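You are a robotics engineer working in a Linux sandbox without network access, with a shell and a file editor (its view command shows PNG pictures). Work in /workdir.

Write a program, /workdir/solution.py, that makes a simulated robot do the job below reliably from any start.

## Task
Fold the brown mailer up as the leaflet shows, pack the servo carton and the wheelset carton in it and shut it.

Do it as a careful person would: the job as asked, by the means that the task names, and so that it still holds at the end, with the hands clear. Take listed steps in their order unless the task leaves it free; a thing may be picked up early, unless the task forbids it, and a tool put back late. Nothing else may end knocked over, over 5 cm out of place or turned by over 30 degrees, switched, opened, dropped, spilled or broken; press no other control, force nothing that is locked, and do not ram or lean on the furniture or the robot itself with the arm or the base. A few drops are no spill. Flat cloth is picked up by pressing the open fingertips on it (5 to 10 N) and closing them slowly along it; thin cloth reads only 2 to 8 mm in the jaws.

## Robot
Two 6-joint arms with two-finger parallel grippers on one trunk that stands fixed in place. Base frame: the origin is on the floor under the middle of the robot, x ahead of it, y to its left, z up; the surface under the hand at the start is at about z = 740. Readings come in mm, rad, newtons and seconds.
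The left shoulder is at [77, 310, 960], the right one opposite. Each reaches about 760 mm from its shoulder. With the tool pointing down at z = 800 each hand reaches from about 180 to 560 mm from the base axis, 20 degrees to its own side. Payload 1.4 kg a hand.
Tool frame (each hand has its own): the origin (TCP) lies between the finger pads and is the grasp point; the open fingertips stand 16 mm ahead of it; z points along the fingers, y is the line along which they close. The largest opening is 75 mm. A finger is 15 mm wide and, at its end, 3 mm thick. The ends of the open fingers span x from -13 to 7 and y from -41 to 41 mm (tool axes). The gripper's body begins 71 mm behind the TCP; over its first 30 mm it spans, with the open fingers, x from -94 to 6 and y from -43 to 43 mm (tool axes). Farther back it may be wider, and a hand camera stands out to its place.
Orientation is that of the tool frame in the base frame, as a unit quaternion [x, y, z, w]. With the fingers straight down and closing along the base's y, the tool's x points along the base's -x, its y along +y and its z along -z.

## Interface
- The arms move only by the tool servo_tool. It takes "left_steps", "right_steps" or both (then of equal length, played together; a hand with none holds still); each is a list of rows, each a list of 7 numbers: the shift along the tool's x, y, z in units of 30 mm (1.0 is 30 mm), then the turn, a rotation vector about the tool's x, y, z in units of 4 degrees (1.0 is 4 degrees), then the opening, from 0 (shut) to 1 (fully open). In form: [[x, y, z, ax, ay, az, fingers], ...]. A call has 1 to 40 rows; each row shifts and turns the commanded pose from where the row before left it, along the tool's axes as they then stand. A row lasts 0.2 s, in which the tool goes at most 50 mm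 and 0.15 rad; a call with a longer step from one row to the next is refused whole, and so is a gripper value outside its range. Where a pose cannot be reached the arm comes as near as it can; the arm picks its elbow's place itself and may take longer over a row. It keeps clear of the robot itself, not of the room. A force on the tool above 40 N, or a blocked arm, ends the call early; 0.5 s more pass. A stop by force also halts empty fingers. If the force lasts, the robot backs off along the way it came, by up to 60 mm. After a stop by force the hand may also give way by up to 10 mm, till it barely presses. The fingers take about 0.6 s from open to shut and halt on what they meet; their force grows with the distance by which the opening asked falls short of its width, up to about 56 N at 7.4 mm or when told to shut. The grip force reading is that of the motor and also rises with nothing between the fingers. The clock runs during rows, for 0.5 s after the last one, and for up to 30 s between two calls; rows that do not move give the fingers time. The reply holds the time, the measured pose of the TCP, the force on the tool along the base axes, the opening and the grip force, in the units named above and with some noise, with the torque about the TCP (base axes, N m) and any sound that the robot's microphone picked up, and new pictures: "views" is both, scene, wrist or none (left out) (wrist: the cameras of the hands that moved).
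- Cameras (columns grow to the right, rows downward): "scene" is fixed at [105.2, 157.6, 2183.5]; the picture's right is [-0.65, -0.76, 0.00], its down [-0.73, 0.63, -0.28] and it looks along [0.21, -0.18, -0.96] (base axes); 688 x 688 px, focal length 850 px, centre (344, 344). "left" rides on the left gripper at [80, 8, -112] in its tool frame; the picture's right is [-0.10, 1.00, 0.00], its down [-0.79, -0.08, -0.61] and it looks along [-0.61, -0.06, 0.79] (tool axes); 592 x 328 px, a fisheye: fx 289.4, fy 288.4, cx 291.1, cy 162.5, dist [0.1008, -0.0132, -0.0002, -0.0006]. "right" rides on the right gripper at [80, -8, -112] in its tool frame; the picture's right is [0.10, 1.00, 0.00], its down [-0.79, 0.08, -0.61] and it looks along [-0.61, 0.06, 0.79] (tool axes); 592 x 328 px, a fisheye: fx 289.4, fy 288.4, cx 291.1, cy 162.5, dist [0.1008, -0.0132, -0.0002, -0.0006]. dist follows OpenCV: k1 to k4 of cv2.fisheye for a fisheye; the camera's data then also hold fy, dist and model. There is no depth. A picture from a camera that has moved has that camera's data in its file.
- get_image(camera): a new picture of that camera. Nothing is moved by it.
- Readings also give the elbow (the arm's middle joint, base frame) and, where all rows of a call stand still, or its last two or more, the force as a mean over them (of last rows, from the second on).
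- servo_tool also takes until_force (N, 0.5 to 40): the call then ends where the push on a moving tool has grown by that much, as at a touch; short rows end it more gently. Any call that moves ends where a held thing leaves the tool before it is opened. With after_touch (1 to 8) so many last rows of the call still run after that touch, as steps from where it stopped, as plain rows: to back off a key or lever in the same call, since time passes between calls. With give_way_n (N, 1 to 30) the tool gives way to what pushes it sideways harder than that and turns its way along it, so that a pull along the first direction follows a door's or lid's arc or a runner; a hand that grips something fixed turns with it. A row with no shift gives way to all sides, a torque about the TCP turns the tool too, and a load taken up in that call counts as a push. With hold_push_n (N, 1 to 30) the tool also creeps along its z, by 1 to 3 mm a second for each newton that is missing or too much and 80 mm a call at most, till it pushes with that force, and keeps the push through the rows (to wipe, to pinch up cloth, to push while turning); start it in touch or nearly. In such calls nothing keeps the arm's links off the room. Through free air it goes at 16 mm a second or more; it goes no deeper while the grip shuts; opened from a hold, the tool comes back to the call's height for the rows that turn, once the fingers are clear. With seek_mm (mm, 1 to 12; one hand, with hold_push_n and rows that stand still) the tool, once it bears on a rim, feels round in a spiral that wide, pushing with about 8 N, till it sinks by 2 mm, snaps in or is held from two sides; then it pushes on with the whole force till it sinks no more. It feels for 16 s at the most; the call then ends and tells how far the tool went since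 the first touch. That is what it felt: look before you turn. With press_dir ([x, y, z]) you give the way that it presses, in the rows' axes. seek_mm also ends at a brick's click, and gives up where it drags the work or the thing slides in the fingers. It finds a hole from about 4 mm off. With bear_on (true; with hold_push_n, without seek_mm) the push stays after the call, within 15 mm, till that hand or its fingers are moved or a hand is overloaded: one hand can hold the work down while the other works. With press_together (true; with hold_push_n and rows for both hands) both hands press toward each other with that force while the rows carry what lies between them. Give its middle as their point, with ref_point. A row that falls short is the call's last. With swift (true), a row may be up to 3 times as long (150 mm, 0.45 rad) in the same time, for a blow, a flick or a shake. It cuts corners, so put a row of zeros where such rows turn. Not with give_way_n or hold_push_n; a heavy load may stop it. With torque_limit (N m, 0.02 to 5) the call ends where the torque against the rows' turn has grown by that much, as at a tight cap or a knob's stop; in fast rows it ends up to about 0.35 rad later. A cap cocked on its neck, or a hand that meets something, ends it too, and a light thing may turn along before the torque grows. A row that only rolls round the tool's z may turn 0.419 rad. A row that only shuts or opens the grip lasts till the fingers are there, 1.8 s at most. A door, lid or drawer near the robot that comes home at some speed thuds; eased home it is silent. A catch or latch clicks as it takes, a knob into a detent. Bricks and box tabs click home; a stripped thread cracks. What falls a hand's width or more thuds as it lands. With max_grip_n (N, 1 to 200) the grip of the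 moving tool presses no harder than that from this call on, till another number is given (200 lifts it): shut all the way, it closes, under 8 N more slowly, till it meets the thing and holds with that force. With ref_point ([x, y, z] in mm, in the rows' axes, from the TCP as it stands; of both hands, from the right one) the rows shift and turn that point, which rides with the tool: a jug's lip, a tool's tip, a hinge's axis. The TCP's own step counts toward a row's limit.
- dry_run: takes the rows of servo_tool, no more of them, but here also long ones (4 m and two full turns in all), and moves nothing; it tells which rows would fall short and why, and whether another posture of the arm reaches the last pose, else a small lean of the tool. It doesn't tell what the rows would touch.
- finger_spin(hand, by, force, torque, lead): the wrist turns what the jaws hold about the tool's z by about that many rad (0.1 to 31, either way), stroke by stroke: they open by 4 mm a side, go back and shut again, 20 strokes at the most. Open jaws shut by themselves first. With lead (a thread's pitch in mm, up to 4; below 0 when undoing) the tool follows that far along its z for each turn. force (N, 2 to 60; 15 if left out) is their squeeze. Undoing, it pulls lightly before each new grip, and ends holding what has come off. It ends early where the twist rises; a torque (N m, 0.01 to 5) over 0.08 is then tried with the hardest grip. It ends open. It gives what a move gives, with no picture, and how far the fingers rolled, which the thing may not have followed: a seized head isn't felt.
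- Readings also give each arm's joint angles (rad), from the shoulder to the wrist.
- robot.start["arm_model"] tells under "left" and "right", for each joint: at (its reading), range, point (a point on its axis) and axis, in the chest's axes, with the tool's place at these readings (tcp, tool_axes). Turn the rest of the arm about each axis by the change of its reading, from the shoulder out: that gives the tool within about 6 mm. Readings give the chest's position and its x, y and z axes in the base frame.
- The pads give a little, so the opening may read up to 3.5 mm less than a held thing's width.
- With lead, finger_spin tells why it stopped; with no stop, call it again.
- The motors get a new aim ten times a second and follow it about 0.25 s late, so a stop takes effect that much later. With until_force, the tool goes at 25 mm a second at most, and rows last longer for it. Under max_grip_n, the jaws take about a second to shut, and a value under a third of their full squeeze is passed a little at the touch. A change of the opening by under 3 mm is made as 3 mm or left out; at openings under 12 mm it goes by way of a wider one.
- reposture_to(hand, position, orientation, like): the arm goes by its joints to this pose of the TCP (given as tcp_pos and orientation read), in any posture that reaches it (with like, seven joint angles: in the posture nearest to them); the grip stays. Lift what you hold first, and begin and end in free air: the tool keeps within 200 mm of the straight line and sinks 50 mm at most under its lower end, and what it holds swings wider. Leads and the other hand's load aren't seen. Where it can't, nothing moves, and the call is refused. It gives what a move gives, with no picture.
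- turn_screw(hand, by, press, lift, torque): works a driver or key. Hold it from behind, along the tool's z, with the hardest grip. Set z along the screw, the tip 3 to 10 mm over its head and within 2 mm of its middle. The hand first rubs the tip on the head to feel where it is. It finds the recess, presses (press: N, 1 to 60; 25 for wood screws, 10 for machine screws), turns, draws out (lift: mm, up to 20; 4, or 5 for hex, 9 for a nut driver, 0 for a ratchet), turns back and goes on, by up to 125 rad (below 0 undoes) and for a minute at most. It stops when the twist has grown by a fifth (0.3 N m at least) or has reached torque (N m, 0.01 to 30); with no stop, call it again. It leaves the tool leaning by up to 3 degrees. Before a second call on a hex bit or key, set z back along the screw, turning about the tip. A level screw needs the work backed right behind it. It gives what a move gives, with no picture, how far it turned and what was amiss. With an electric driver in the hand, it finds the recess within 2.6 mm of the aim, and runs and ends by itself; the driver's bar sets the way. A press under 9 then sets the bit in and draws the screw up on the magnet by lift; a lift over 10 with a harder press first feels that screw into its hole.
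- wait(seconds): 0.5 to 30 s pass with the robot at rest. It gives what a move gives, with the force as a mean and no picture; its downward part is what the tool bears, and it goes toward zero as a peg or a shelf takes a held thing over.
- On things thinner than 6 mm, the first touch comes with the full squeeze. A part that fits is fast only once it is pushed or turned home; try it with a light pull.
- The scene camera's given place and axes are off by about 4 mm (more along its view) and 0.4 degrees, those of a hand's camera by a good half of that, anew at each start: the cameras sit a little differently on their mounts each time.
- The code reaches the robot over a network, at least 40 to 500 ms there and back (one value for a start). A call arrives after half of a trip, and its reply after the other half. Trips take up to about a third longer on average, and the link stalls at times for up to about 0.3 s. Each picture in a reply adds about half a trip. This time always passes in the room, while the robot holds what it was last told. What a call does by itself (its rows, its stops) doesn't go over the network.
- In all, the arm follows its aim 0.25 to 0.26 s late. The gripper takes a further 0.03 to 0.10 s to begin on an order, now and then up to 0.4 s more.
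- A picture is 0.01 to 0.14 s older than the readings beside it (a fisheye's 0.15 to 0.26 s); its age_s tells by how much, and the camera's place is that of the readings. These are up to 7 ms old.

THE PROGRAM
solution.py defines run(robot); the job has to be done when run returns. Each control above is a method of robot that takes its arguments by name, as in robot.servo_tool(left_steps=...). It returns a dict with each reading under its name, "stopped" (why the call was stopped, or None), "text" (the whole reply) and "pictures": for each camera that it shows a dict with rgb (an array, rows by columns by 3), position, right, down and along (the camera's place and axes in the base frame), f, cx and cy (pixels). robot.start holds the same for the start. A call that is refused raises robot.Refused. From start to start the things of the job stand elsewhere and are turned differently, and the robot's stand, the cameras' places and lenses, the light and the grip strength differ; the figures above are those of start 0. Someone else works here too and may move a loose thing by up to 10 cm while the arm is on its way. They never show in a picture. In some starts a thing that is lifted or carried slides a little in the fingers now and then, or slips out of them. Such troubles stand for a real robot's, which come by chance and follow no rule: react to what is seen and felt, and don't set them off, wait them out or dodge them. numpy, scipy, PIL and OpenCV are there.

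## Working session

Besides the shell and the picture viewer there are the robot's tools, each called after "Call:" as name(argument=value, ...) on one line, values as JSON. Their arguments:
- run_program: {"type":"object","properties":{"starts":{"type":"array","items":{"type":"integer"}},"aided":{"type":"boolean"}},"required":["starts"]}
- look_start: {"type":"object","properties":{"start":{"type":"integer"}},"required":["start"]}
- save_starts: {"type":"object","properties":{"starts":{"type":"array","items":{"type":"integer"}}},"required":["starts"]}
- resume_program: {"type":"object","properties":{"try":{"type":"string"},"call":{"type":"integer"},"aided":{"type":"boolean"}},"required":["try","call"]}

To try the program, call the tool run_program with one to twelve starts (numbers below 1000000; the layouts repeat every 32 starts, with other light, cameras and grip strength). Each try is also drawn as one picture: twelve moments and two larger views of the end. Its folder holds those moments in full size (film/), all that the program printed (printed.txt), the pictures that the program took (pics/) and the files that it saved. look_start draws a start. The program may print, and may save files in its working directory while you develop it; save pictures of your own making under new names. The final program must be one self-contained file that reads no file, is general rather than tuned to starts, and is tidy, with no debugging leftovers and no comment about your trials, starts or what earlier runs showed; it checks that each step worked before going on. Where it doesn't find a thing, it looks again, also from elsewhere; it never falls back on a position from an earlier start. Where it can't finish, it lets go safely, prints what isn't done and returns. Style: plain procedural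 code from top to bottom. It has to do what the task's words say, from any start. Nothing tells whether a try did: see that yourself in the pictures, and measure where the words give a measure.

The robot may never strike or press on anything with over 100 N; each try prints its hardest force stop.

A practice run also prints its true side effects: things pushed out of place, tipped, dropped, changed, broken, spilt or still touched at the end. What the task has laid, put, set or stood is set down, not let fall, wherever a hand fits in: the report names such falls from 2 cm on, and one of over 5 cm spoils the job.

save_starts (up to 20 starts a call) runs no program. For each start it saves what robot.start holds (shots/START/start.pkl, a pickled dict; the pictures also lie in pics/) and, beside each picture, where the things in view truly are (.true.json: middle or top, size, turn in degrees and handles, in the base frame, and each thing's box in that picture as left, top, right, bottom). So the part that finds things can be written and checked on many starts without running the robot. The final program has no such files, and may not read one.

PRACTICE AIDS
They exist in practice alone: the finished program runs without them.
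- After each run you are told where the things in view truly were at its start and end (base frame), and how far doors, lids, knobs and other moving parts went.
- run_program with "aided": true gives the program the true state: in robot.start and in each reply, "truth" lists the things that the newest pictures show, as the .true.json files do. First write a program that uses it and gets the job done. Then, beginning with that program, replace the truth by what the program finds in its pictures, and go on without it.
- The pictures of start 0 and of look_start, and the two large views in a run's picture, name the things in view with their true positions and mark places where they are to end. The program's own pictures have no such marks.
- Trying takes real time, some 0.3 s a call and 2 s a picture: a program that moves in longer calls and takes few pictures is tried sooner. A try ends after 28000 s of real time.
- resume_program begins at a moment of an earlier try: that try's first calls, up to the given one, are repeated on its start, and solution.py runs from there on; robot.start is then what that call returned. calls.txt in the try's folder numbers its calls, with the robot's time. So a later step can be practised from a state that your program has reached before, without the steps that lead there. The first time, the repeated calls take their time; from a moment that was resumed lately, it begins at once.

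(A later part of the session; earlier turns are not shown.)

```bash
cd /workdir && sed -n 1,480p steps.py
```

```text
from sight import *

CARD = 3.0


class Stop(Exception):
    """The job cannot go on."""


def note(tag, hand=None, finger=0):
    rb = STATE['robot']
    miss = STATE.pop('miss', 0)
    more = (hand[0], where(hand, finger), 'f', __import__('dev').force(hand)) if hand else ()
    say(rb.n, round(STATE['reply']['t']), tag, *more, *(('MISS', miss) if miss > .5 else ()))


# ---------------------------------------------------------------- the mailer's frame

def at(hand, ahead, out, up):
    """A place in the mailer's frame; out runs to the hand's own side."""
    origin, axes = frame(STATE['pose'])
    return origin + axes @ vec(ahead, SIDE[hand] * out, up)


def way(hand, place, angles, grip=0.0, finger=0, push=(0, 0, 0)):
    """A waypoint for the outer (1) or inner (-1) fingertip, or for their middle (0).

    The tool is leant to its camera's side, tilted outward, and twisted so that the camera swings outward."""
    (tilt, lean, twist), s = angles, SIDE[hand]
    R = rz(STATE['pose'][2] - s * twist) @ rx(-s * tilt) @ ry(-lean) @ DOWN
    return at(hand, *place) - R[:, 1] * s * finger * 37.5 * grip, R, grip, at(hand, *push) - at(hand, 0, 0, 0)


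def where(hand, finger=0):
    """A fingertip's place as (ahead, out, up)."""
    origin, axes = frame(STATE['pose'])
    p, R = true_pose(hand, joints(hand))
    p = p + R[:, 1] * SIDE[hand] * finger * STATE['reply'][hand + '_width'] / 2
    return axes.T @ (p - origin) * vec(1, SIDE[hand], 1)


def on_arc(hand, crease, degrees, radius, angles, across=0, along=0, grip=0.0, finger=0, off=4):
    """A waypoint behind a panel that stands at an angle, pushing across it and along it toward its crease."""
    point, flat, up = np.array(crease, float)
    c, s = np.cos(np.radians(degrees)), np.sin(np.radians(degrees))
    radial, normal = c * flat + s * up, c * up - s * flat
    return way(hand, point + radius * radial - off * normal, angles, grip, finger, across * normal - along * radial)


def polar(hand, crease, finger=0):
    """A fingertip's angle about a crease and its distance from it."""
    point, flat, up = np.array(crease, float)
    d = where(hand, finger) - point
    return np.degrees(np.arctan2(d @ up, d @ flat)), np.hypot(d @ up, d @ flat)


def expect(folds, spread=0):
    """Notes the angles that creases should have now, and how far they may be off."""
    STATE['folds'].update(folds)
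    STATE['loose'] = {name: s for name, s in {**STATE['loose'], **dict.fromkeys(folds, spread)}.items() if s}


def look(*failures, camera='scene'):
    """Finds the mailer again; tells whether it is folded as expected rather than in one of these other ways."""
    view, = snap(camera)
    cases = [(STATE['folds'], STATE['loose'])]
    cases += [({**STATE['folds'], **failure}, {**STATE['loose'], **dict.fromkeys(failure, 12)}) for failure in failures]
    fits = [fit_mailer(view, STATE['pose'], *case) for case in cases]
    if min(fit['wrong'] for fit in fits) > 120:
        for k, (folds, loose) in enumerate(cases):
            rough = search_mailer(view, folds, STATE['pose'][2] + np.arange(-48, 49, 4))
            starts = [rough] + [STATE['pose'] + change for change in ((10, 0, 0), (-10, 0, 0), (0, 10, 4), (0, -10, -4))]
            fits[k] = min([fit_mailer(view, start, folds, loose) for start in starts] + [fits[k]], key=lambda fit: fit['cost'] + fit['wrong'])
    best = int(np.argmin([fit['cost'] + fit['wrong'] + 120 * (k > 0) for k, fit in enumerate(fits)]))
    STATE.update(pose=fits[best]['pose'], folds=fits[best]['folds'], loose=cases[best][1], wrong=fits[best]['wrong'])
    say(STATE['robot'].n, 'look', STATE['pose'], 'err', STATE['pose'] - STATE['robot'].pose(), 'wrong', STATE['wrong'], [round(f['cost'] + f['wrong'] - fits[0]['cost'] - fits[0]['wrong']) for f in fits[1:]], ' '.join('%s=%.0f' % (''.join(w[0] for w in n.split()), STATE['folds'][n]) for n in STATE['loose']), '|', STATE['robot'].angles())
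    return best == 0


def park(*hands):
    play({hand: swing(hand, vec(280, 430 * SIDE[hand], 930), DOWN, 1) for hand in hands})
    for hand in hands:
        regain(hand)


def aside(hand):
    move(hand, way(hand, (-70, 200, 130), (30, 15, 20)), speed=250)
    regain(hand)


def release(*hands):
    """Ends the hands' pushes where their fingertips have got to, and lifts them."""
    for hand in hands:
        ARM[hand].update(goal=joints(hand), trim=np.zeros(6))
    play({hand: trace(hand, [goal(hand), (goal(hand)[0] + [0, 0, 40], goal(hand)[1])]) for hand in hands})


# ---------------------------------------------------------------- getting ready

def survey():
    """Finds the flat blank; pictures of it from several postures give the arms' true geometry."""
    for attempt in range(4):
        view, = snap('scene')
        STATE.update(edge=find_table_edge(view), views=[])
        pose = STATE['pose'] = fit_mailer(view, search_mailer(view, {}, range(0, 360, 4)), {}, {})['pose']
        add_view('scene', view['picture'], pose)
        for hand, s in SIDE.items():
            for yaw, head, tilt, distance in ((-40, 0, 0, 260), (-130, -40, 25, 230), (-20, -130, 35, 220), (60, -40, 30, 230), (-70, 30, 35, 240)):
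                R = rz(head * s) @ ry(-tilt) @ rz((yaw - head) * s) @ DOWN
                p = vec(min(pose[0] + 20, 430), pose[1] + 20 * s, TABLE + distance - 130 + 15 * attempt) + R @ vec(-30, 0, 0)
                reply = play({hand: swing(hand, p, R)}, rest=2, views='wrist')
                add_view(hand, reply['pictures'][hand], pose)
            park(hand)
        look()
        cameras = [view['name'] for view in STATE['views']]
        if np.abs(STATE['pose'] - pose).max() < 3 and 'scene' in cameras and all(cameras.count(hand) >= 3 for hand in SIDE):
            STATE['pose'] = calibrate(pose)
            say('cal', STATE['pose'], STATE['edge'], [round(float(v['misfit']), 1) for v in STATE['views']])
            return
    raise Stop('the flat mailer was not found')


def drag(target):
    """Slides the flat blank toward a pose under a fingertip of each hand."""
    start, down = STATE['pose'], vec(0, 0, -5)
    angle = wrap(target[2] - start[2])
    angle = np.clip(1.4 * angle + np.clip(3 * angle, -9, 9), -60, 60)
    axes = {hand: rz(-50 * s) @ ry(-30) @ DOWN for hand, s in SIDE.items()}
    spots = {hand: [vec(*(start + (target - start) * k)[:2], TABLE + 4) + rz(angle * (k - .5)) @ vec(-10, 85 * s, 0)
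                    for k in np.linspace(0, 1, 6)] for hand, s in SIDE.items()}
    if min(tip(hand)[2] for hand in SIDE) > TABLE + 100:
        play({hand: swing(hand, spots[hand][0] + [0, 0, 60], axes[hand], 0) for hand in SIDE}, rest=0)
        if look() and np.abs(STATE['pose'] - start).max() > 8:
            return
    play({hand: trace(hand, [(spots[hand][0] + [0, 0, 18], axes[hand])]) for hand in SIDE}, rest=0)
    play({hand: trace(hand, [(spots[hand][0], axes[hand])], 40) for hand in SIDE}, rest=0)
    play({hand: trace(hand, [(spots[hand][0], axes[hand], 0, down)]) for hand in SIDE}, rest=0)
    shift = {hand: tip(hand) - spots[hand][0] for hand in SIDE}
    rows = int(max(np.linalg.norm(spots[hand][1] - spots[hand][0]) for hand in SIDE) / 14) + 1
    paths = {hand: [] for hand in SIDE}
    for hand in SIDE:
        for a, b in zip(spots[hand], spots[hand][1:]):
            pull = 3 * (b - a) / (np.linalg.norm(b - a) + .5)
            paths[hand] += [(solve_joints(hand, a + (b - a) * k / rows, axes[hand], ARM[hand]['goal'])[0], 0, down + pull)
                            for k in range(1, rows + 1)]
    play(paths)
    for _ in range(2):
        short = {hand: (spots[hand][-1] + shift[hand] - tip(hand)) * [1, 1, 0] for hand in SIDE}
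        if max(np.linalg.norm(v) for v in short.values()) < 4:
            break
        play({hand: trace(hand, [(goal(hand)[0] + np.clip(short[hand], -20, 20), axes[hand], 0, ARM[hand]['push'])], 60)
              for hand in SIDE})
    release(*SIDE)
    STATE['pose'] = vec(*target[:2], start[2] + angle * .6)
    look()


def lay_out(hand):
    """Brings the blank before the robot, with its front wall toward this hand."""
    target = vec(388, 40 * SIDE[hand], -74 * SIDE[hand])
    for _ in range(8):
        drag(target)
        if abs(wrap(STATE['pose'][2] - target[2])) < 6 and np.linalg.norm((STATE['pose'] - target)[:2]) < 18:
            play({hand: trace(hand, [(goal(hand)[0] + [0, 60 * s, 50], goal(hand)[1])]) for hand, s in SIDE.items()})
            return
    raise Stop('the flat mailer could not be slid into reach')


# ---------------------------------------------------------------- front and back wall

def hold(hand, ahead, out, angles, grip, newtons):
    """Pins the card to the table with the fingertips; spread, they also keep it from turning."""
    move(hand, way(hand, (ahead, out, 22), angles, grip), rest=0)
    move(hand, way(hand, (ahead, out, 4), angles, grip), speed=40, rest=0)
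    move(hand, way(hand, (ahead, out, 4), angles, grip, push=(0, 0, -newtons)), speed=80)
    note('hold', hand)


def slip_under(hand, start, end, angles):
    """Slides the shut fingertips under a raised edge, clear of the table, on which they would jam."""
    move(hand, way(hand, np.add(start, (0, 0, 22)), angles), way(hand, np.add(start, (0, 0, 4)), angles), rest=0)
    move(hand, way(hand, np.add(start, np.subtract(end, start) * .15), angles), speed=40)
    settle(hand, within=2, tries=2)
    note('before', hand)
    move(hand, way(hand, end, angles), speed=60)
    note('under', hand)


def peel(hand, crease, radius, twist, preload, stages):
    """Lifts a flat edge by the friction of one pad, far enough to leave it raised; tells whether the pad held."""
    point, flat, up = np.array(crease, float)
    grip, edge = .4, point + radius * flat
    move(hand, way(hand, edge + 8 * flat + 16 * up, (12, 0, twist), grip, 1), rest=0)
    move(hand, way(hand, edge + 8 * flat - 3 * up, (12, 0, twist), grip, 1, -5 * up), speed=30)
    low = where(hand, 1)[2] * up
    move(hand, way(hand, edge - flat + low - up, (12, 0, twist), grip, 1, -2 * flat - 5 * up),
         way(hand, edge - flat + low - 2 * up, (12, 0, twist), grip, 1, -preload * flat - 5 * up),
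         way(hand, edge - flat + low - 2 * up, (12, 0, twist), grip, 1, -preload * flat - 2.5 * up), speed=40, rest=2)
    note('edge', hand, 1)
    crease, held = (point + low, flat, up), []
    for stage in stages:
        move(hand, *[on_arc(hand, crease, a, radius - 2 - .3 * max(a - 10, 0), (max(min(12 + a, 22) - a, -14), 0, twist),
                            min(a / 8, 1.2), preload, grip, 1, 0) for a in stage], speed=100, rest=0)
        held.append(polar(hand, crease, 1)[1] > radius - 25 - .7 * (stage[-1] - 16))
        note('peel %d polar %.0f %.0f' % (stage[-1], *polar(hand, crease, 1)), hand, 1)
        if not held[-1]:
            break
    a = stage[-1]
    move(hand, *[on_arc(hand, crease, a - d, radius + r, (max(22 - a + d, -14), 0, twist), 0, 0, grip, 1, 0)
                 for d, r in ((3, 0), (10, 8), (16, 28))])
    return all(held)


def raise_front_half(hand):
    """Peels the front edge up while the other hand pins the back wall, which leaves both creases a little bent."""
    other, pin = OTHER[hand], (25, 8, 90)
    for _ in range(4):
        play({other: swing(other, *way(other, (80, -26, 70), pin)[:3]),
              hand: swing(hand, *way(hand, (-128, 26, 70), (12, 0, -90), .4, 1)[:3])}, rest=0)
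        hold(other, 80, -26, pin, 0, 14)
        look()
        if peel(hand, ((54, 26, 0), (-1, 0, 0), (0, 0, 1)), 173, -90, 8, ((2, 5, 10, 16, 22, 28), (33, 38, 43))):
            expect({'back wall': 8}, 4)
            return
        release(other)
        look()
    raise Stop('the front wall could not be lifted off the table')


def fold_front_wall(hand):
    """Gets a fingertip under the front wall and bends it far enough over to stay upright."""
    other, pin, low = OTHER[hand], (35, 10, 90), (53, 3, -98)
    crease = (-54, 26, 1.5), (-1, 0, 0), (0, 0, 1)
    for _ in range(3):
        if STATE['folds'].get('front wall', 0) < 25:
            raise_front_half(hand)
        slip_under(hand, (-145, 26, 8), (-108, 26, 8), low)
        release(other)
        move(other, way(other, (10, -26, 50), pin))
        hold(other, 0, -26, pin, 0, 14)
        move(hand, *[on_arc(hand, crease, a, max(45, 58 - a / 5), (min(53, 75 - a / 3.2), 3, -98), 4 + 2 * (a > 140), 1)
                     for a in (25, 40, 55, 70, 85, 100, 115, 130, 146)], speed=70)
        note('push polar %.0f %.0f' % polar(hand, crease), hand)
        STATE['robot'].wait(seconds=8)
        move(hand, *[on_arc(hand, crease, a, 48, (35, 0, -90)) for a in (120, 100, 70)], way(hand, (-150, 26, 90), (35, 0, -90)))
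        expect({'front wall': 81}, 4)
        if look({'front wall': 10}, {'front wall': 45}):
            return
        release(other)
    raise Stop('the front wall does not stay up')


def fold_back_wall(hand):
    """Pins the far side flap with the other hand and bends the back wall over by its lid."""
    other, pin, low = OTHER[hand], (0, 39, 9), (52, 15, 74)
    crease = (54, 0, 1.5), (1, 0, 0), (0, 0, 1)
    for attempt in range(3):
        move(other, way(other, (-110, 120, 100), (15, 20, -45), .75), way(other, (-22, 197, 70), pin, .65), rest=0)
        hold(other, -22, 197, pin, .65, 14)
        if not attempt:
            release(hand)
            move(hand, way(hand, (150, 0, 90), (35, 10, 85)), speed=200, rest=0)
        move(hand, way(hand, (305, 0, 70), low), speed=200, rest=0)
        look()
        slip_under(hand, (308, 0, 11), (250, 0, 11), low)
        move(hand, *[on_arc(hand, crease, a, np.interp(a, (60, 130), (192, 150)),
                            low + np.clip((a - 70) / 70, 0, 1) * vec(-14, -5, 14), 1.3 + (a > 140))
                     for a in (10, 25, 40, 55, 70, 85, 100, 115, 130, 140, 148)])
        note('push polar %.0f %.0f' % polar(hand, crease), hand)
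        STATE['robot'].wait(seconds=8)
        move(hand, *[on_arc(hand, crease, a, 152, (45, 10, 80)) for a in (130, 110, 90, 70)])
        release(other)
        move(other, way(other, (-90, 150, 110), (10, 15, -45), .5), speed=200, rest=0)
        park(hand)
        expect({'back wall': 78}, 8)
        expect({'lid': 4})
        if look({'back wall': 8}, {'back wall': 40}):
            return
    raise Stop('the back wall does not stay up')


# ---------------------------------------------------------------- holding the box

def on_front_wall(hand, out, twist, lean, up=46, grip=0.0, push=0, wall=None):
    """A waypoint that takes the front wall by its faces."""
    slant = 90 - (wall or STATE['folds']['front wall'])
    return way(hand, (-53.5 - up * np.tan(np.radians(slant)), out, up), (-slant * np.sign(twist), lean, twist), grip, 0, (0, 0, -push))


def pinch(hand, *hold):
    """Takes the standing front wall."""
    STATE['hold'] = hold
    for _ in range(4):
        move(hand, on_front_wall(hand, *hold, 95, .6), speed=200, rest=0)
        move(hand, on_front_wall(hand, *hold, 46, .6), rest=0)
        settle(hand)
        width = move(hand, on_front_wall(hand, *hold), rest=5, max_grip_n=30)[hand + '_width']
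        note('pinched %.1f' % width, hand)
        if 1 < width < 5:
            return
        let_go(hand)
    raise Stop('the front wall could not be gripped')


def unpinch(hand):
    """Ends a hand's push, opens it where it has got to and lifts it over the walls."""
    if ARM[hand]['push'].any():
        move(hand, goal(hand))
    ARM[hand].update(goal=joints(hand), trim=np.zeros(6))
    p, R = goal(hand)
    move(hand, (p, R), (p, R, .5), rest=2)
    move(hand, (vec(p[0], p[1], max(p[2], TABLE + 100)), R), rest=0)


def carry(hand, target):
    """Slides the mailer to a pose by its front wall."""
    start, path = STATE['pose'], []
    for k in np.linspace(0, 1, 5)[1:]:
        STATE['pose'] = start + k * (target - start)
        path.append(on_front_wall(hand, *STATE['hold']))
    move(hand, *path, speed=90)
    settle(hand)


def bear_down(hand):
    """Sets the gripped front wall upright and pins the mailer by it."""
    move(hand, on_front_wall(hand, *STATE['hold'], push=8, wall=90))
    expect({'front wall': 90})
    look()


def take_hold(hand, slide=True):
    """Grips the front wall near the hand's own end, slides the mailer back into place and pins it."""
    move(hand, way(hand, (-60, 170, 120), (20, 20, 30), .6), speed=200, rest=0)
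    pinch(hand, 50, 90, 34)
    if slide and np.abs((STATE['pose'] - WORK) / [6, 8, 3]).max() > 1:
        carry(hand, WORK)
    bear_down(hand)


def on_back_ear(hand, wall, out, grip=0.0, back=0, push=0):
    """A waypoint that takes the back ear by its faces, for an angle of the back wall."""
    c, s = np.cos(np.radians(wall)), np.sin(np.radians(wall))
    up, inward = 38 + .8 * back, 25 + .3 * back
    return way(hand, (54 + up * c - inward * s, out, 1.5 + up * s + inward * c), (0, wall - 42, 0), grip, 0, (0, 0, -push))


def hold_back_ear(hand):
    """Pins the mailer by a back ear."""
    for _ in range(4):
        wall = STATE['folds']['back wall']
        move(hand, on_back_ear(hand, wall, 87, .5, 60), speed=160, rest=0)
        move(hand, on_back_ear(hand, wall, 87, .5), rest=0)
        settle(hand)
        width = move(hand, on_back_ear(hand, wall, 86), rest=5, max_grip_n=30)[hand + '_width']
        note('ear pinched %.1f' % width, hand)
        if 1 < width < 5:
            move(hand, on_back_ear(hand, 86, 85), on_back_ear(hand, 86, 85, push=7), speed=50)
            expect({'back wall': 83}, 3)
            look()
            return
        let_go(hand)
    raise Stop('the back ear could not be gripped')


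def right_back_wall(hand):
    """Pushes the gripped ear down till the back wall stands upright."""
    move(hand, on_back_ear(hand, 94, 85, push=14), speed=50, rest=3)
    note('righted', hand)
    expect({'back wall': 90}, 2)


def let_go(hand):
    unpinch(hand)
    aside(hand)
    if not STATE['latched']:
        expect({'front wall': 82})
    look()


def turn_square(hand):
    """Turns the mailer till its front wall faces the robot, and leaves the other hand holding it."""
    other, s = OTHER[hand], SIDE[hand]
    expect({'front wall': 82})
    pinch(hand, 0, -90, 0)
    carry(hand, vec(410, 50 * s, -22 * s))
    unpinch(hand)
    park(hand)
    look()
    for _ in range(3):
        play({other: swing(other, *on_front_wall(other, 24, 90, 34, 120, .6)[:3])}, rest=0)
        pinch(other, 24, 90, 34)
        carry(other, WORK)
        bear_down(other)
        if np.abs((STATE['pose'] - WORK) / [15, 15, 5]).max() < 1:
            return
        let_go(other)
    raise Stop('the mailer could not be turned square')


WORK = vec(417, 0, 0)


# ---------------------------------------------------------------- ears and side walls

def swing_flap(hand, crease, radius, attitudes, entry, off, exit, newtons, most=(6, 16, 8)):
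    """Comes in behind a standing flap from the side and pushes it round its crease; tells whether it got round.

    Stage by stage, the fingertip makes up for what it has trailed and for what the holding hand has given way."""
    def stage(degrees, force=0, off=6):
        angles = [np.interp(degrees, list(attitudes), column) for column in np.transpose(list(attitudes.values()))]
        return on_arc(hand, crease, degrees, radius, angles, force, off=off)

    def give(p):
        now, axes_now = true_pose(other, joints(other))
        return now + axes_now @ axes.T @ (p - start) - p

    other, top = OTHER[hand], max(attitudes)
    p, R = stage(0, off=off)[:2]
    move(hand, (p + at(hand, 0, entry, 0) - at(hand, 0, 0, 0), R, 0), speed=160, rest=0)
    move(hand, stage(0, off=off), rest=0)
    settle(hand, within=3, tries=2)
    start, axes = true_pose(other, joints(other))
    flat, up = (at(hand, *direction) - at(hand, 0, 0, 0) for direction in crease[1:])
    hinge, lead = np.cross(flat, up), np.zeros(3)
    for degrees in np.linspace(0, top, 9)[1:]:
        p, R, grip, push = stage(degrees, min(newtons, degrees / 6))
        flap = turn(hinge * np.radians(degrees)) @ np.transpose([flat, up, hinge])
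        move(hand, (p + give(p) + flap @ lead, R, grip, push), speed=70)
        lead = np.clip(lead + .7 * (p + give(p) - tip(hand)) @ flap, np.negative(most), most)
        note('%d polar %.0f %.0f short %s lead %s give %s' % (degrees, *polar(hand, crease), (p + give(p) - tip(hand)) @ flap, lead, give(p) @ flap))
    move(hand, (p + give(p) + flap @ lead, R, grip, push), rest=30)
    note('flap polar %.0f %.0f' % polar(hand, crease), hand)
    swept = np.abs((p + give(p) - tip(hand)) @ flap).max() < 15 and np.linalg.norm(give(p)) < 20
    move(hand, stage(top - 25), stage(80, off=10), (at(hand, *exit), stage(60)[1]))
    return swept


def behind_wing(hand, degrees, out=117):
    """A waypoint with the shut fingertips behind the lid's wing, for an angle of the back wall."""
    return on_arc(hand, ((54, out, 1.5), (1, 0, 0), (0, 0, 1)), degrees, 123, (58, 12 + max(80 - degrees, 0) / 4, -3))


def push_back_wall(hand):
    """Pushes the lid from behind, at its wing, till the back wall stands upright."""
    start = min(STATE['folds']['back wall'] - 14, 55)
    move(hand, behind_wing(hand, start, 165), behind_wing(hand, start), speed=160, rest=0)
    move(hand, *[behind_wing(hand, degrees) for degrees in (65, 80, 99)], speed=80)
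    note('nudged', hand)


def leave_back_wall(hand):
    move(hand, behind_wing(hand, 78), speed=30, rest=0)
    move(hand, behind_wing(hand, 74, 170))
    expect({'back wall': 81}, 6)


def fold_ears(hand):
    """Swings both ears of the hand's side in."""
    front, back = hand + ' front ear', hand + ' back ear'
    swing_flap(hand, ((-54, 85, 24), (0, 1, 0), (1, 0, 0)), 36, {0: (48, 11, -16), 90: (55, 5, -15), 150: (57, 2, -8)}, 60, 18, (-32, 170, 40), 2)
    expect({front: 85})
    for _ in range(3):
        if STATE['folds']['back wall'] < 72:
            push_back_wall(hand)
            leave_back_wall(hand)
        slope = np.tan(np.radians(90 - STATE['folds']['back wall']))
        swing_flap(hand, ((54 + 22 * slope, 85, 22), (0, 1, 0), (-1, 0, 0)), 35, {0: (50, 8, 0), 40: (54, -3, -10), 90: (58, -8, -22), 155: (58, -8, -42)}, 45, 14 + 35 * slope, (35, 170, 40), 2)
        if not STATE['latched']:
            push_back_wall(hand)
            leave_back_wall(hand)
        aside(hand)
        expect({back: 85})
        if look({back: 0}):
            return
    raise Stop(f'the {back} does not stay in')


def ease_lid(hand):
    """Pushes the lid a little back, out of the side flap's way."""
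```

```bash
cd /workdir && sed -n 481,945p steps.py
```

```text
    angles = (20, 48, 0)
    move(hand, way(hand, (10, 60, 145), angles), speed=200, rest=0)
    move(hand, way(hand, (76, 60, 145), angles, push=(2, 0, 0)), speed=70, rest=3)
    note('eased', hand)
    move(hand, way(hand, (10, 90, 145), angles), rest=0)
    expect({'lid': -2}, 5)


def straddle(hand, ahead, outer, inner, lean, inward, down):
    """A waypoint with the outer and the inner fingertip at two places (out, up) on either side of the side wall."""
    d = vec(*outer) - inner
    return way(hand, (ahead, *outer), (np.degrees(np.arctan2(-d[1], d[0])), lean, 0), np.linalg.norm(d) / 75, 1, (0, -inward, -down))


LOOSE, LIGHT, FIRM = vec(13.5, 8.2, 4.5) / 75       # openings for the side wall
PALM = vec(3, 0, -75)


def on_side_wall(hand, lean, grip=0.0, push=0, tilt=0):
    """A waypoint astride the side wall, low down."""
    return way(hand, (27, 85 - tilt / 2, 12), (tilt, lean, 0), grip, 0, (0, 0, -push))


def squeeze(hand, newtons):
    width = move(hand, on_side_wall(hand, 39), speed=40, rest=7, max_grip_n=newtons)[hand + '_width']
    note('squeezed %d: %.1f gf %.1f' % (newtons, width, STATE['reply'][hand + '_grip_force']), hand)
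    return width


def raise_side(hand):
    """Stands the outer wall up and spreads the fingers, one behind it and one behind the inner wall."""
    crease, low = ((0, 88, 1.5), (0, 1, 0), (0, 0, 1)), (53, 10, 0)
    if STATE['folds'].get(hand + ' outer wall', 0) > 25:
        move(hand, way(hand, (0, 230, 120), low), way(hand, (0, 200, 30), low), speed=160, rest=0)
        move(hand, *[on_arc(hand, crease, a, 55, low, 2) for a in (25, 45, 60, 75)], speed=70)
        return
    for _ in range(4):
        move(hand, way(hand, (0, 235, 60), (12, 0, 0), .4, 1), speed=200, rest=0)
        look()
        if peel(hand, ((0, 88, 0), (0, 1, 0), (0, 0, 1)), 136, 0, 7, ((2, 5, 10, 16), (22, 28))):
            break
    look()
    slip_under(hand, (0, 248, 7), (0, 202, 8), low)
    move(hand, *[on_arc(hand, crease, a, min(105, 145 - a / 2), low, 1.5) for a in (15, 30, 45, 60, 75, 88)], speed=90)
    note('up polar %.0f %.0f' % polar(hand, crease), hand)
    move(hand, straddle(hand, 0, (125, 56), (90, 103), 10, 1.5, 0), speed=30, max_grip_n=200)


def roll_side(hand):
    """Rolls the inner wall over the ears and squeezes it up to them; tells whether the fingers then hold the whole wall."""
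    for stage in ((0, (104, 55), (66, 104), 15, 2, 0), (0, (93, 48), (50, 92), 24, 3, 1), (5, (91, 48), (42, 66), 33, 3, 3),
                  (15, (91, 34), (50, 36), 35, 2, 3), (27, (93, 18), (62, 18), 39, 0, 1)):
        move(hand, straddle(hand, *stage), speed=50, max_grip_n=200)
        note('roll %s' % where(hand, -1), hand, 1)
    return 7 < close_side(hand) < 16


def close_side(hand):
    """Squeezes the side wall; its inner edge catches on the base and comes free each time the grip is eased."""
    for _ in range(6):
        width = squeeze(hand, 35)
        if width < 11.5:
            break
        move(hand, on_side_wall(hand, 39, (width + 7) / 75), speed=40, rest=3)
    return width


def clicks():
    return str(STATE['heard']).count('click')


def palm_on_side(hand, tilt):
    """Slides the loose fingers down the side wall till the palm lies on its top."""
    move(hand, on_side_wall(hand, 41, LOOSE), on_side_wall(hand, 45, LOOSE, 0, tilt), speed=40, rest=2, max_grip_n=200)
    ARM[hand]['bearing'] = PALM
    move(hand, on_side_wall(hand, 49, LOOSE, 6, tilt), speed=40, rest=2)
    note('slid', hand)


def press_home(hand, tilt):
    """Bears on the wall's top with the palm, in a light grip: a firm one would push the tabs past their slots."""
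    ARM[hand]['bearing'] = PALM
    for newtons in (8, 14, 20, 26, 2, 14, 26):
        move(hand, on_side_wall(hand, 49, LIGHT, newtons, tilt), speed=40, rest=3)
        note('palm %d w %.1f gf %.1f lean %.1f F %.0f' % (newtons, STATE['reply'][hand + '_width'], STATE['reply'][hand + '_grip_force'], np.degrees(np.arccos(-true_pose(hand, joints(hand))[1][2, 2])), STATE['reply'][hand + '_contact_force'][2]), hand)
        if clicks() >= 2 and newtons >= 20:
            break
    move(hand, on_side_wall(hand, 46, LIGHT, 4), rest=0)
    move(hand, on_side_wall(hand, 45, FIRM), rest=3)
    ARM[hand]['bearing'] = TIP
    return clicks() >= 2


def lock_side(hand):
    """Presses the tabs home. The ears let the wall's top down only if front and back wall stand nearly upright,
    so for the first side the other hand may have to right the back wall, which the grip on its ear then keeps so."""
    other = OTHER[hand]
    for tilt in (2.5, 4, 0):
        palm_on_side(hand, tilt)
        if press_home(hand, tilt):
            return
        if not STATE['latched']:
            let_go(other)
            hold_back_ear(other)
            move(hand, on_side_wall(hand, 40, LOOSE), speed=40, rest=2)
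            right_back_wall(other)
            palm_on_side(hand, tilt)
            locked = press_home(hand, tilt)
            let_go(other)
            take_hold(other, slide=False)
            if locked or press_home(hand, tilt / 2):
                return


def fold_side(hand):
    """Folds the side wall of the hand's side and locks its tabs in the base."""
    other, walls = OTHER[hand], [hand + ' outer wall', hand + ' wall top', hand + ' inner wall']
    for _ in range(5):
        STATE['heard'] = []
        take_hold(other)
        if STATE['folds'].get(walls[0], 0) < 25:
            fold_ears(hand)
        if STATE['latched']:
            ease_lid(hand)
        raise_side(hand)
        rolled = roll_side(hand)
        expect(dict.fromkeys(walls + [hand + ' front ear', hand + ' back ear'], 90))
        if rolled:
            lock_side(hand)
        unpinch(hand)
        aside(hand)
        unpinch(other)
        aside(other)
        if look(*(dict(zip(walls, angles)) for angles in ((0, 10, 5), (50, 25, 5), (55, 50, 60)))) and clicks():
            STATE['latched'] = True
            expect({'back wall': 89, 'front wall': 90})
            return
    raise Stop(f'the {hand} side wall does not lock')


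# ---------------------------------------------------------------- cartons

def locate(name):
    """Looks for a carton from above and, failing that, from both hands in several places."""
    for spot in (None, (280, 430), (300, 250), (420, 300), (200, 330)):
        if spot:
            play({hand: swing(hand, vec(spot[0], spot[1] * s, 1020), DOWN, 1) for hand, s in SIDE.items()}, rest=2)
        found = find_carton(name, snap('scene')) or find_carton(name, snap(*SIDE))
        if found:
            return found
    raise Stop(f'the {name} is nowhere to be seen')


def over_carton(hand, pose, leans, height):
    """A waypoint across a carton's width: the one that suits the arm best and keeps its camera off the robot."""
    def strain(R):
        q, miss = solve_joints(hand, p, R)
        nearest = p[0] + min(R[0] @ corner for corner in ((106, 0, -130), (-96, 0, -110)))
        return miss + abs(q[5]) + abs(q[3]) + max(195 - nearest, 0) / 5

    p = vec(pose[0], pose[1], TABLE + height)
    return p, min((rz(pose[2] + half) @ ry(-lean) @ DOWN for half in (0, 180) for lean in leans), key=strain)


def take(name, leans, found=None):
    """Grips a carton where a close look shows it; gives the hand and the carton's size as it lies, or None."""
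    for attempt in range(5):
        pose, size = found or locate(name)
        hand = 'left' if pose[1] > 0 else 'right'
        p, R = over_carton(hand, pose, leans, size[2] - 12)
        play({hand: swing(hand, p + [0, 0, 50] - 25 * R[:, 2] + 25 * R[:, 0] * [1, 1, 0], R, 1)}, rest=2)
        found = find_carton(name, snap(hand)) or attempt % 2 and (pose, size)
        note('hover %s %s' % (pose, found and found[0]))
        if found and np.linalg.norm((found[0] - pose)[:2]) < 25 and abs(wrap(found[0][2] - pose[2], 180)) < 20:
            p, R = vec(*found[0][:2], p[2]), rz(wrap(found[0][2] - pose[2], 180)) @ R
            move(hand, (p + [0, 0, 30], R), (p, R), speed=100, rest=0)
            settle(hand, within=2, tries=1)
            width = move(hand, (p, R, 0), rest=6, max_grip_n=10)[hand + '_width']
            note('took %.1f %.1f' % (width, STATE['reply'][hand + '_grip_force']))
            if abs(width - size[1] + 1) < 5:
                return hand, size
            move(hand, (p, R, 1), (p + [0, 0, 90], R), rest=0)
            break
        if not found or found[0][1] * SIDE[hand] <= 0:
            park(hand)
    park(hand)
    return None


def put_down(hand, size, p, R):
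    """Lowers the carton to its place and lets go; tells whether it was still in the hand."""
    move(hand, (p + [0, 0, 12], R), speed=100, rest=0)
    width = move(hand, (p - [0, 0, 2], R), speed=30)[hand + '_width']
    note('put %.1f' % width, hand)
    move(hand, (p - [0, 0, 2], R, (size[1] + 9) / 75), rest=2)
    move(hand, (p + [0, 0, 95], R), speed=100, rest=0)
    return width > size[1] - 6


def set_aside(name):
    """Takes a carton out of the way of the blank's flaps; gives how it then lies."""
    for _ in range(6):
        taken = take(name, (20, 0))
        if taken:
            hand, size = taken
            (p, R), spot = goal(hand), vec(400, 400 * SIDE[hand], 0)
            there = vec(*spot[:2], p[2])
            axes = rz(-np.degrees(np.arctan2(-R[0, 1], R[1, 1]))) @ R
            move(hand, (p + [0, 0, 25], R), speed=60, rest=0)
            move(hand, (there + [0, 0, 25], axes), rest=0)
            done = put_down(hand, size, there, axes)
            park(hand)
            if done:
                return spot, size
    raise Stop(f'the {name} does not stay in the fingers')


def is_packed(name):
    origin, axes = frame(STATE['pose'])
    middles = [(patch.mean(0) - origin[:2]) @ axes[:2, :2] for patch in carton_patches(snap('scene')[0], name)]
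    say('packed', middles)
    return any(abs(ahead) < 45 and abs(out) < 70 for ahead, out in middles)


def pack(name, found):
    """Lays a carton into its half of the box."""
    for _ in range(4):
        taken = take(name, (32,), found)
        if taken:
            hand, size = taken
            p, R = goal(hand)
            move(hand, (p + [0, 0, 25], R), speed=60)
            look()
            there, axes = way(hand, (3, 27, CARD + size[2] - 12), (0, 32, 0))[:2]
            move(hand, (at(hand, 0, 230, 35), axes), (at(hand, 0, 150, 95), axes), (there + [0, 0, 85], axes), rest=0)
            settle(hand, within=2, tries=1)
            put_down(hand, size, there, axes)
            aside(hand)
            park(hand)
            look()
            if is_packed(name):
                return
        found = set_aside(name)
    raise Stop(f'the {name} is not in the box')


# ---------------------------------------------------------------- lid

def fold_wing(hand, top=163):
    """Bends the lid's wing far enough over to stay square; short of that, it would land on the side wall."""
    other, wing = OTHER[hand], hand + ' lid wing'
    play({hand: swing(hand, *way(hand, (-70, 200, 130), (30, 15, 20))[:3]) for hand in SIDE}, rest=0)
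    take_hold(other)
    for _ in range(4):
        if STATE['folds']['lid'] > 5:
            ease_lid(hand)
            aside(hand)
        swept = swing_flap(hand, ((54, 77, 105), (0, 1, 0), (-1, 0, 0)), 37, {0: (55, 8, 0), 60: (57, -2, -14), top: (60, -2, -38)},
                           45, 22, (20, 180, 125), 2.5)
        aside(hand)
        expect({wing: 90})
        if look({wing: 10}) and swept:
            let_go(other)
            return
    raise Stop(f'the {wing} does not stay in')


def fold_tuck(hand):
    """Bends the tuck flap over, while the other hand clamps the lid across its flat wing."""
    other, clamp = OTHER[hand], (3, 68, 90)
    crease = (53, -5, 171), (0, 0, 1), (-1, 0, 0)
    angles = {0: (55, 5, 0), 18: (54, 5, 3), 53: (50, 8, 20), 88: (27, 27, 58), 124: (-3, 35, 90)}
    for _ in range(4):
        move(other, way(other, (50, 175, 166), clamp, .95), speed=200, rest=0)
        move(other, way(other, (50, 57, 118), clamp, .95), speed=80, rest=0)
        settle(other, within=2, tries=2)
        width = move(other, way(other, (55, 57, 118), clamp), rest=6, max_grip_n=45)[other + '_width']
        note('clamped %.1f' % width, other)
        swept = False
        if 1 < width < 5:
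            move(other, way(other, (55, 57, 118), clamp, push=(-1, 0, -6)))
            swept = swing_flap(hand, crease, 40, angles, 150, 32, (20, 170, 220), 4, (0, 16, 8))
            move(other, way(other, (55, 57, 118), clamp))
        move(other, (*goal(other), .8), rest=2)
        move(other, way(other, (50, 175, 166), clamp, .8), rest=0)
        aside(other)
        aside(hand)
        expect({'tuck flap': 70})
        if look({'tuck flap': 10}) and swept:
            return
    raise Stop('the tuck flap does not stay bent')


def on_lid(lid, radius, tuck=None, off=3):
    """A place (ahead, up) on the lid's outer face, or on the tuck flap's."""
    def along(degrees):
        return vec(-np.sin(np.radians(degrees)), np.cos(np.radians(degrees)))

    if tuck is None:
        return vec(54, 66.5) + radius * along(lid) + off * along(lid - 90)
    return vec(54, 66.5) + 104.5 * along(lid) + radius * along(lid + tuck) + off * along(lid + tuck - 90)


def fork(hand, rear, front, ahead=0, down=0):
    """A waypoint with the fingertips at two places (ahead, up), one behind the other."""
    d = rear - front
    angles = np.degrees(np.arctan2(-d[1], d[0])), 25, 90
    return way(hand, (rear[0], -5, rear[1]), angles, np.linalg.norm(d) / 75, 1, (ahead, 0, -down))


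def pin_side(hand):
    """Pins the box by the top of a side wall, clear of the lid and its wing."""
    angles = (42, 8, 0)
    move(hand, way(hand, (0, 130, 110), angles), way(hand, (0, 82.5, 80), angles), rest=0)
    settle(hand)
    move(hand, way(hand, (0, 82.5, 69), angles), speed=30, rest=0)
    move(hand, way(hand, (0, 82.5, 69), angles, push=(0, -1, -18)), speed=60)
    note('pinned', hand)


def tip_lid(hand):
    """Bends the lid forward from behind, so that it stays leaning over the box; tells whether its wings went in."""
    angles = (-14, 33, 90)
    move(hand, way(hand, (70, 110, 215), angles), way(hand, (86, -15, 210), angles), speed=160, rest=0)
    move(hand, way(hand, (84, -15, 155), angles), speed=70, rest=0)
    for lid in (15, 35, 55):
        ahead, up = on_lid(lid, 88, off=5)
        move(hand, way(hand, (ahead, -15, up), angles, push=(-1.5, 0, 0)), speed=70)
        note('lid %d %s pin %s' % (lid, STATE['robot'].pose(), where(OTHER[hand])), hand)
    went = where(hand)[2] < 138
    move(hand, way(hand, (45, -15, 160), angles), way(hand, (40, -10, 200), angles), speed=70, rest=0)
    move(hand, way(hand, (20, 170, 200), angles), speed=200)
    expect({'lid': 24 if went else 7}, 8)
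    look()
    return went


def tuck_in(hand):
    """With one fingertip on the lid and one on the tuck flap, steers the flap in behind the front wall.

    Stage by stage, the hand makes up for what it has trailed."""
    start, lead = STATE['folds']['lid'] - 1, np.zeros(3)
    front = on_lid(start, 34, 52)
    move(hand, fork(hand, front + (62, 42), front + (0, 34)), speed=160, rest=0, max_grip_n=200)
    move(hand, fork(hand, front + (62, 0), front), speed=70)
    settle(hand, within=2, tries=2)
    note('astride', hand, -1)
    for lid, tuck, gap, ahead in ((start + 2, 88, 10, 1), (start / 2 + 22, 108, 5, 2), (42, 120, 3, 2.5), (47, 123, 3, 2.5),
                                  (56, 123, 3, 3), (65, 118, 3, 3), (69, 102, 3, 0)):
        p, R, grip, push = fork(hand, on_lid(lid, 72, off=gap), on_lid(lid, 34 if ahead else 29, tuck, 2), ahead, 3)
        move(hand, (p + lead, R, grip, push), speed=40)
        lead = np.clip(lead + .7 * (p - tip(hand)) * [1, 0, 1], -15, 15)
        note('fork %d %d w %.0f/%.0f short %s lead %s %s' % (lid, tuck, STATE['reply'][hand + '_width'], grip * 75, p - tip(hand), lead, STATE['robot'].pose()), hand, -1)
        if np.linalg.norm(p - tip(hand)) > 22:
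            return False
    for lid, front in ((75, (-60, 84)), (83, (-64, 82)), (90, (-64, 80))):
        move(hand, fork(hand, on_lid(lid, 68), vec(*front), down=3), speed=40)
        note('down %d' % lid, hand, 1)
    return True


def press_lid(hand):
    """Presses the lid home, close to its edge."""
    rear, front = on_lid(90, 68), vec(-44, 69.5)
    if where(hand)[2] > 110:
        move(hand, fork(hand, rear + (0, 60), front + (0, 60)), rest=0)
    move(hand, fork(hand, rear, front, down=8), speed=40, rest=30)
    note('pressed', hand)


def is_shut(hand):
    """Checks from above and from the side that the lid is down with its flaps inside."""
    STATE['loose'] = {}
    expect({'lid': 90, 'tuck flap': 90, 'left lid wing': 90, 'right lid wing': 90})
    from_above = look({'lid': 60}, {'lid': 20}, {'tuck flap': 70})
    play({hand: swing(hand, *way(hand, (0, 160, 170), (0, 8, 90), 1)[:3])}, rest=3)
    from_side = look({'lid': 75}, {'lid': 50}, {'lid': 20}, camera=hand)
    park(hand)
    return from_above and from_side


def shut_lid(hand):
    other = OTHER[hand]
    for _ in range(5):
        look()
        play({other: swing(other, *way(other, (-20, 200, 130), (42, 8, 0))[:3]),
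              hand: swing(hand, *way(hand, (20, 200, 200), (-14, 33, 90))[:3])}, rest=0)
        pin_side(other)
        look()
        wings_in = STATE['folds']['lid'] > 16 or tip_lid(hand)
        if wings_in and (STATE['folds']['lid'] > 68 or tuck_in(hand)):
            press_lid(hand)
        if tip(hand)[2] < TABLE + 180:
            move(hand, goal(hand), (goal(hand)[0] + [0, 0, 8], goal(hand)[1], .85), (goal(hand)[0] + [-10, 0, 70], goal(hand)[1]), speed=50)
        note('shut', hand)
        release(other)
        aside(other)
        park(*SIDE)
        if not wings_in:
            look()
            for side in SIDE:
                fold_wing(side, 172)
            park(*SIDE)
        elif is_shut(hand):
            return
    raise Stop('the lid does not stay shut')


# ---------------------------------------------------------------- the job

def fold_walls():
    """Makes an open box of the flat blank."""
    look()
    first = 'left' if STATE['pose'][2] < 0 else 'right'
    second = OTHER[first]
    lay_out(first)
    fold_front_wall(first)
    fold_back_wall(second)
    turn_square(first)
    play({first: swing(first, *way(first, (-70, 200, 110), (48, 11, -16))[:3])}, rest=0)
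    fold_ears(first)
    let_go(second)
    STATE['robot'].watch = True  # dev
    fold_side(second)
    fold_side(first)
    park(*SIDE)


def fold_lid_flaps():
    expect({'left lid wing': 3, 'right lid wing': 3, 'lid': 0}, 6)
    look()
    fold_wing('left')
    fold_tuck('left')
    fold_wing('right')
    park(*SIDE)


def withdraw():
    """Lets go of whatever the hands hold and takes them clear."""
    for hand in SIDE:
        if tip(hand)[2] < TABLE + 170:
            unpinch(hand)
            aside(hand)
    park(*SIDE)


def run(robot):
    set_up(robot)
    undone = ['the mailer is not folded up', *(f'the {name} is not packed' for name in CARTONS), 'the lid is not shut']
    try:
        park(*SIDE)
        survey()
        lying = {name: set_aside(name) for name in CARTONS}
        fold_walls()
        undone.pop(0)
        for name in CARTONS:
            pack(name, lying[name])
            undone.pop(0)
        fold_lid_flaps()
        shut_lid('right')
        print('Done: the mailer is folded, packed and shut.')
    except (Stop, robot.Refused) as reason:
        say('STOP', reason)
        print(f'Stopped, because {reason}. Not done: {"; ".join(undone)}.')
        withdraw()
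```

```bash
cd /workdir && cat sight.py; cat dev.py
```

```text
from core import *
from scipy.optimize import least_squares

# ---------------------------------------------------------------- finding things

CARTONS = {'servo carton': vec(72, 44, 20), 'wheelset carton': vec(80, 38, 19)}


def snap(*names):
    """New pictures, each with its camera's true pose and its colours less the table's."""
    return [as_view(name, STATE['robot'].get_image(camera=name)['pictures'][name]) for name in names]


def as_view(name, picture):
    camera = scene_camera(picture) if name == 'scene' else true_camera(name, joints(name))
    tones = np.dstack(colours(picture))
    X, Y = np.mgrid[340:700:8, -460:460:8]
    uv = project(picture, camera, np.dstack([X, Y, X * 0 + TABLE]).reshape(-1, 3)).astype(int)
    uv = uv[((uv >= 0) & (uv < tones.shape[1::-1])).all(1)]
    samples = np.vstack([tones[uv[:, 1], uv[:, 0]], tones[0, :1]])
    samples = samples[samples[:, 2] >= np.median(samples[:, 2]) - .7]
    table = np.median(samples[samples[:, 0] <= np.percentile(samples[:, 0], 50)], 0)
    return dict(picture=picture, camera=camera, tones=tones - table.astype('f4'))


def top_view(view, step):
    """A view's tones on the table's plane; rows run along x from 100, columns along y from -700."""
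    X, Y = np.mgrid[100:860:step, -700:700:step]
    uv = project(view['picture'], view['camera'], np.dstack([X, Y, X * 0 + TABLE])).astype('f4')
    return cv2.remap(view['tones'], uv[..., 0], uv[..., 1], cv2.INTER_LINEAR, borderValue=(9, 9, 9)).transpose(2, 0, 1)


def on_table(view, points):
    """Where the camera's rays through these points meet the table."""
    eye = view['camera'][0]
    return eye[:2] + (points - eye)[..., :2] * (eye[2] - TABLE) / np.maximum(eye[2] - points[..., 2:], 10)


def find_table_edge(view):
    """The x of the table's near edge."""
    red, blue, light = top_view(view, 2)[:, :150, 150:550]
    table = (np.abs(red) < .07) & (np.abs(blue) < .1) & (np.abs(light + .3) < .55)
    return 100 + 2 * (np.argmax((table[6:] & table[4:-2] & ~table[1:-5] & ~table[:-6]).sum(1)) + 3.0)


def carton_patches(view, name):
    """Outlines, on the table's plane, of the patches that have a carton's colour."""
    red, blue, light = top_view(view, 1.5)
    tint = np.minimum(blue - red, 2.5 * blue) if name == 'servo carton' else np.minimum(-1.25 * blue - 1.5 * red, -blue)
    mask = tint > np.where(light > .08, .1, .2)
    mask = cv2.morphologyEx(mask.astype('u1'), cv2.MORPH_CLOSE, np.ones((7, 7)))
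    mask = cv2.morphologyEx(mask, cv2.MORPH_OPEN, np.ones((3, 3)))
    outlines = [np.float32(c[:, 0, ::-1] * 1.5 + [100, -700]) for c in cv2.findContours(mask, cv2.RETR_EXTERNAL, cv2.CHAIN_APPROX_NONE)[0]]
    return [outline for outline in outlines if 300 < cv2.contourArea(outline) < 12000]


def find_carton(name, views):
    """A carton's pose and its size as it lies, from the view that shows it best, or None."""
    rays = np.transpose(arc(0, 0, 1, 0, 345, 24))
    corners = np.array([(x, y, z) for x in (-.5, .5) for y in (-.5, .5) for z in (0, 1)])
    best = (2.5, None)
    for view in views:
        for outline in carton_patches(view, name):
            box = cv2.boxPoints(cv2.minAreaRect(outline))
            long = max(np.diff(box[:3], axis=0), key=np.linalg.norm)
            for doubt, order in ((0, [0, 1, 2]), (1, [0, 2, 1]), (1.5, [1, 2, 0])):
                size = CARTONS[name][order]

                def misfit(pose):
                    origin, axes = frame(pose)
                    return (on_table(view, origin + corners * size @ axes.T) @ rays).max(0) - (outline @ rays).max(0)

                for spin in (0, 60, 120):
                    fit = least_squares(misfit, [*box.mean(0), np.degrees(np.arctan2(long[1], long[0])) + spin], max_nfev=12)
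                    error = doubt + fit.fun.std() + max(abs(fit.fun.mean() - 1) - 2, 0)
                    if error < best[0]:
                        best = error, (fit.x, size); STATE['mean']=fit.fun.mean()
    STATE['carton_fit'] = best[0]
    return best[1]


def card_map(view, centre):
    """For each square millimetre round a place: 1 where the view shows card, -1 where table, 0 where anything else."""
    X, Y = np.mgrid[-380:380, -380:380] + np.reshape(centre, (2, 1, 1))
    uv = project(view['picture'], view['camera'], np.dstack([X, Y, X * 0 + TABLE])).astype('f4')
    red, blue, light = cv2.remap(view['tones'], uv[..., 0], uv[..., 1], cv2.INTER_LINEAR, borderValue=(9, 9, 9)).transpose(2, 0, 1)
    known = (np.abs(blue + .9 * red) < .085 + .35 * np.clip(red, 0, 1)) & (np.abs(red - .2) < .3) & (light > -1.3)
    known &= X > STATE['edge'] + 3
    return np.float32(np.clip((red - .12) / .08, -1, 1) * known)


def silhouette(view, centre, pose, folds):
    """The mailer's shape on that map."""
    origin, axes = frame(pose)
    mask = np.zeros((760, 760), 'u1')
    for name, (R, t) in fold_up(folds).items():
        spots = on_table(view, SLABS[name] @ (axes @ R).T + origin + axes @ t) - centre + 380
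        cv2.fillConvexPoly(mask, cv2.convexHull(np.int32(spots[:, ::-1] * 16)), 1, shift=4)
    return mask


def search_mailer(view, folds, angles):
    """The mailer's rough pose, wherever it lies."""
    centre = vec(430, -30)
    cards = np.pad(cv2.resize(card_map(view, centre), (152, 152), interpolation=cv2.INTER_AREA), 52)
    best = (-np.inf, None)
    for angle in angles:
        shape = cv2.resize(np.float32(silhouette(view, centre, (*centre, angle), folds)), (152, 152), interpolation=cv2.INTER_AREA)
        pattern = 2 * shape - cv2.dilate(shape, np.ones((7, 7)))
        _, score, _, (column, row) = cv2.minMaxLoc(cv2.matchTemplate(cards, pattern, cv2.TM_CCORR))
        if score > best[0]:
            best = score, vec(*(centre + 5 * vec(row - 52, column - 52)), wrap(angle))
    return best[1]


def fit_mailer(view, pose, folds, loose):
    """The pose and the loose creases' angles that explain a view best, with their cost and the area left unexplained."""
    centre = np.round(pose[:2])
    cards = card_map(view, centre)
    start = np.r_[pose, [folds.get(name, 0) for name in loose]]
    spread = np.r_[8, 8, 4, list(loose.values())]

    def cost(x):
        mask = silhouette(view, centre, x[:3], {**folds, **dict(zip(loose, x[3:]))})
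        return 25 * (((x - start) / spread) ** 2).sum() - cv2.mean(cards, mask)[0] * cv2.countNonZero(mask)

    x, least = start, cost(start)
    for step in np.geomspace(1.6, .04, 9):
        for _ in range(6):
            before = x
            for change in [*np.diag(spread * step), None]:
                change = x - before if change is None else change
                for trial in (x + change, x - change):
                    value = cost(trial)
                    if value < least - 1e-6:
                        x, least = trial, value
                        break
            if x is before:
                break
    folds = {**folds, **dict(zip(loose, x[3:]))}
    mask = silhouette(view, centre, x[:3], folds)
    near = cv2.dilate(mask, np.ones((61, 61)))
    wrong = np.uint8(np.where(mask, cards < -.5, near & (cards > .5)))
    STATE['dbg'] = cards, mask
    return dict(pose=x[:3], folds=folds, cost=least, wrong=cv2.countNonZero(cv2.erode(wrong, np.ones((5, 5)))))
import pickle, os, json, time, copy, cv2, numpy as np
np.set_printoptions(precision=1,suppress=True,linewidth=220)
_f=None
def say(*a):
    global _f
    if _f is None: _f=open('notes.txt','w')
    print(*[round(float(x),1) if isinstance(x,(float,np.floating)) else x for x in a],file=_f,flush=True)
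def pack(r):
    r=dict(r)
    if r.get('pictures'): r['pictures']={k:{**p,'rgb':cv2.imencode('.png',p['rgb'])[1]} for k,p in r['pictures'].items()}
    return r
def unpack(r):
    r=dict(r)
    if r.get('pictures'): r['pictures']={k:{**p,'rgb':cv2.imdecode(p['rgb'],1)} for k,p in r['pictures'].items()}
    return r
def load(run):
    L=[]
    with open(f'/workdir/runs/{run}/log.pkl','rb') as f:
        while True:
            try: L.append(pickle.load(f))
            except EOFError: return L
class Rec:
    """Logs every reply; on a resumed try, serves the first replies from the earlier try's log."""
    def __init__(s,robot,run=None,call=0):
        s.r=robot; s.Refused=getattr(robot,'Refused',Exception); s.n=0; s.truth={}; s.watch=False; s.seen={}
        s.cache=load(run)[:call+1] if run and (robot is None or robot.start['t']>0) else []
        s.f=open('log.pkl','wb')
        s.start=unpack(s.cache[0][2]) if s.cache else robot.start
        s.note('start',{},s.start)
    def note(s,name,kw,r):
        pickle.dump((name,kw,pack(r)),s.f); s.f.flush()
        s.last=r
        if r.get('pictures'): s.fresh=set()
        for x in r.get('truth') or []:
            s.truth[x['name'].replace('brown mailer ','')]=x
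            if r.get('pictures'): s.fresh.add(x['name'].replace('brown mailer ',''))
    def __getattr__(s,name):
        def call(**kw):
            s.n+=1
            if s.watch and name=='servo_tool' and any(not any(v[-1][:6]) for k,v in kw.items() if 'steps' in k): kw['views']=s.watch if isinstance(s.watch,str) else 'scene'
            if s.n<len(s.cache):
                if s.cache[s.n][0]!=name: say('!! cache mismatch',s.n,name)
                elif any(np.shape(kw[k])!=np.shape(s.cache[s.n][1].get(k)) or np.abs(np.array(kw[k])-s.cache[s.n][1][k]).max()>.02 for k in kw if 'steps' in k): say('!! cache differs',s.n)
                r=unpack(s.cache[s.n][2])
            else: r=getattr(s.r,name)(**kw)
            s.note(name,kw,r)
            if s.watch and r.get('pictures'):
                f=s.folds(); ch={n:f[n] for n in f if abs(f[n]-s.seen.get(n,f[n]))>1.0}
                s.seen={**f,**s.seen,**ch}
                if ch: say(s.n,'~',' '.join(f"{''.join(w[0] for w in n.split()).upper()}={v:.0f}" for n,v in ch.items()))
            if r.get('stopped'): say('!! stopped',s.n,r['stopped'][:110])
            known=[l for l in r.get('text','').split('\n') if l and not l.startswith(('t:','left_','right_','chest','left joints','right joints','truth','stops so far','taken')) and 'stopped in row' not in l]
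            if known and known!=['taken']: say('   >>',s.n,known)
            return r
        return call
    def angles(s):
        ab=lambda n:''.join(w[0] for w in n.split()).upper() if ' ' in n else n
        return ' '.join(f"{ab(n)}={x['now']:.1f}" for n,x in sorted(s.truth.items()) if 'now' in x and n in s.fresh and abs(x['now'])>1.5)
    def pose(s):
        m=s.truth['brown mailer']; return np.array([*m['centre'][:2],(m['yaw']+270)%360-180])
    def folds(s):
        return {n:x['now'] for n,x in s.truth.items() if 'now' in x}
def force(hand):
    """Tip force (mailer frame) from the joints' deflection, less friction; the wrist counts most."""
    import core
    arm=core.ARM[hand]; q=np.array(core.STATE['reply'][hand+'_joint angles'])[core.JOINTS]
    p,R,axes,points=core.nominal_pose(hand,q,True); J=np.cross(axes,p+R@core.TIP-points)/1000
    tau=(arm['aim']-q-arm['sense']*core.FRICTION)*core.STIFFNESS; w=1/(core.FRICTION*core.STIFFNESS)
    F=np.linalg.lstsq(J*w[:,None],tau*w,rcond=None)[0]
    return core.frame(core.STATE['pose'])[1].T@F*np.array([1,core.SIDE[hand],1])
```

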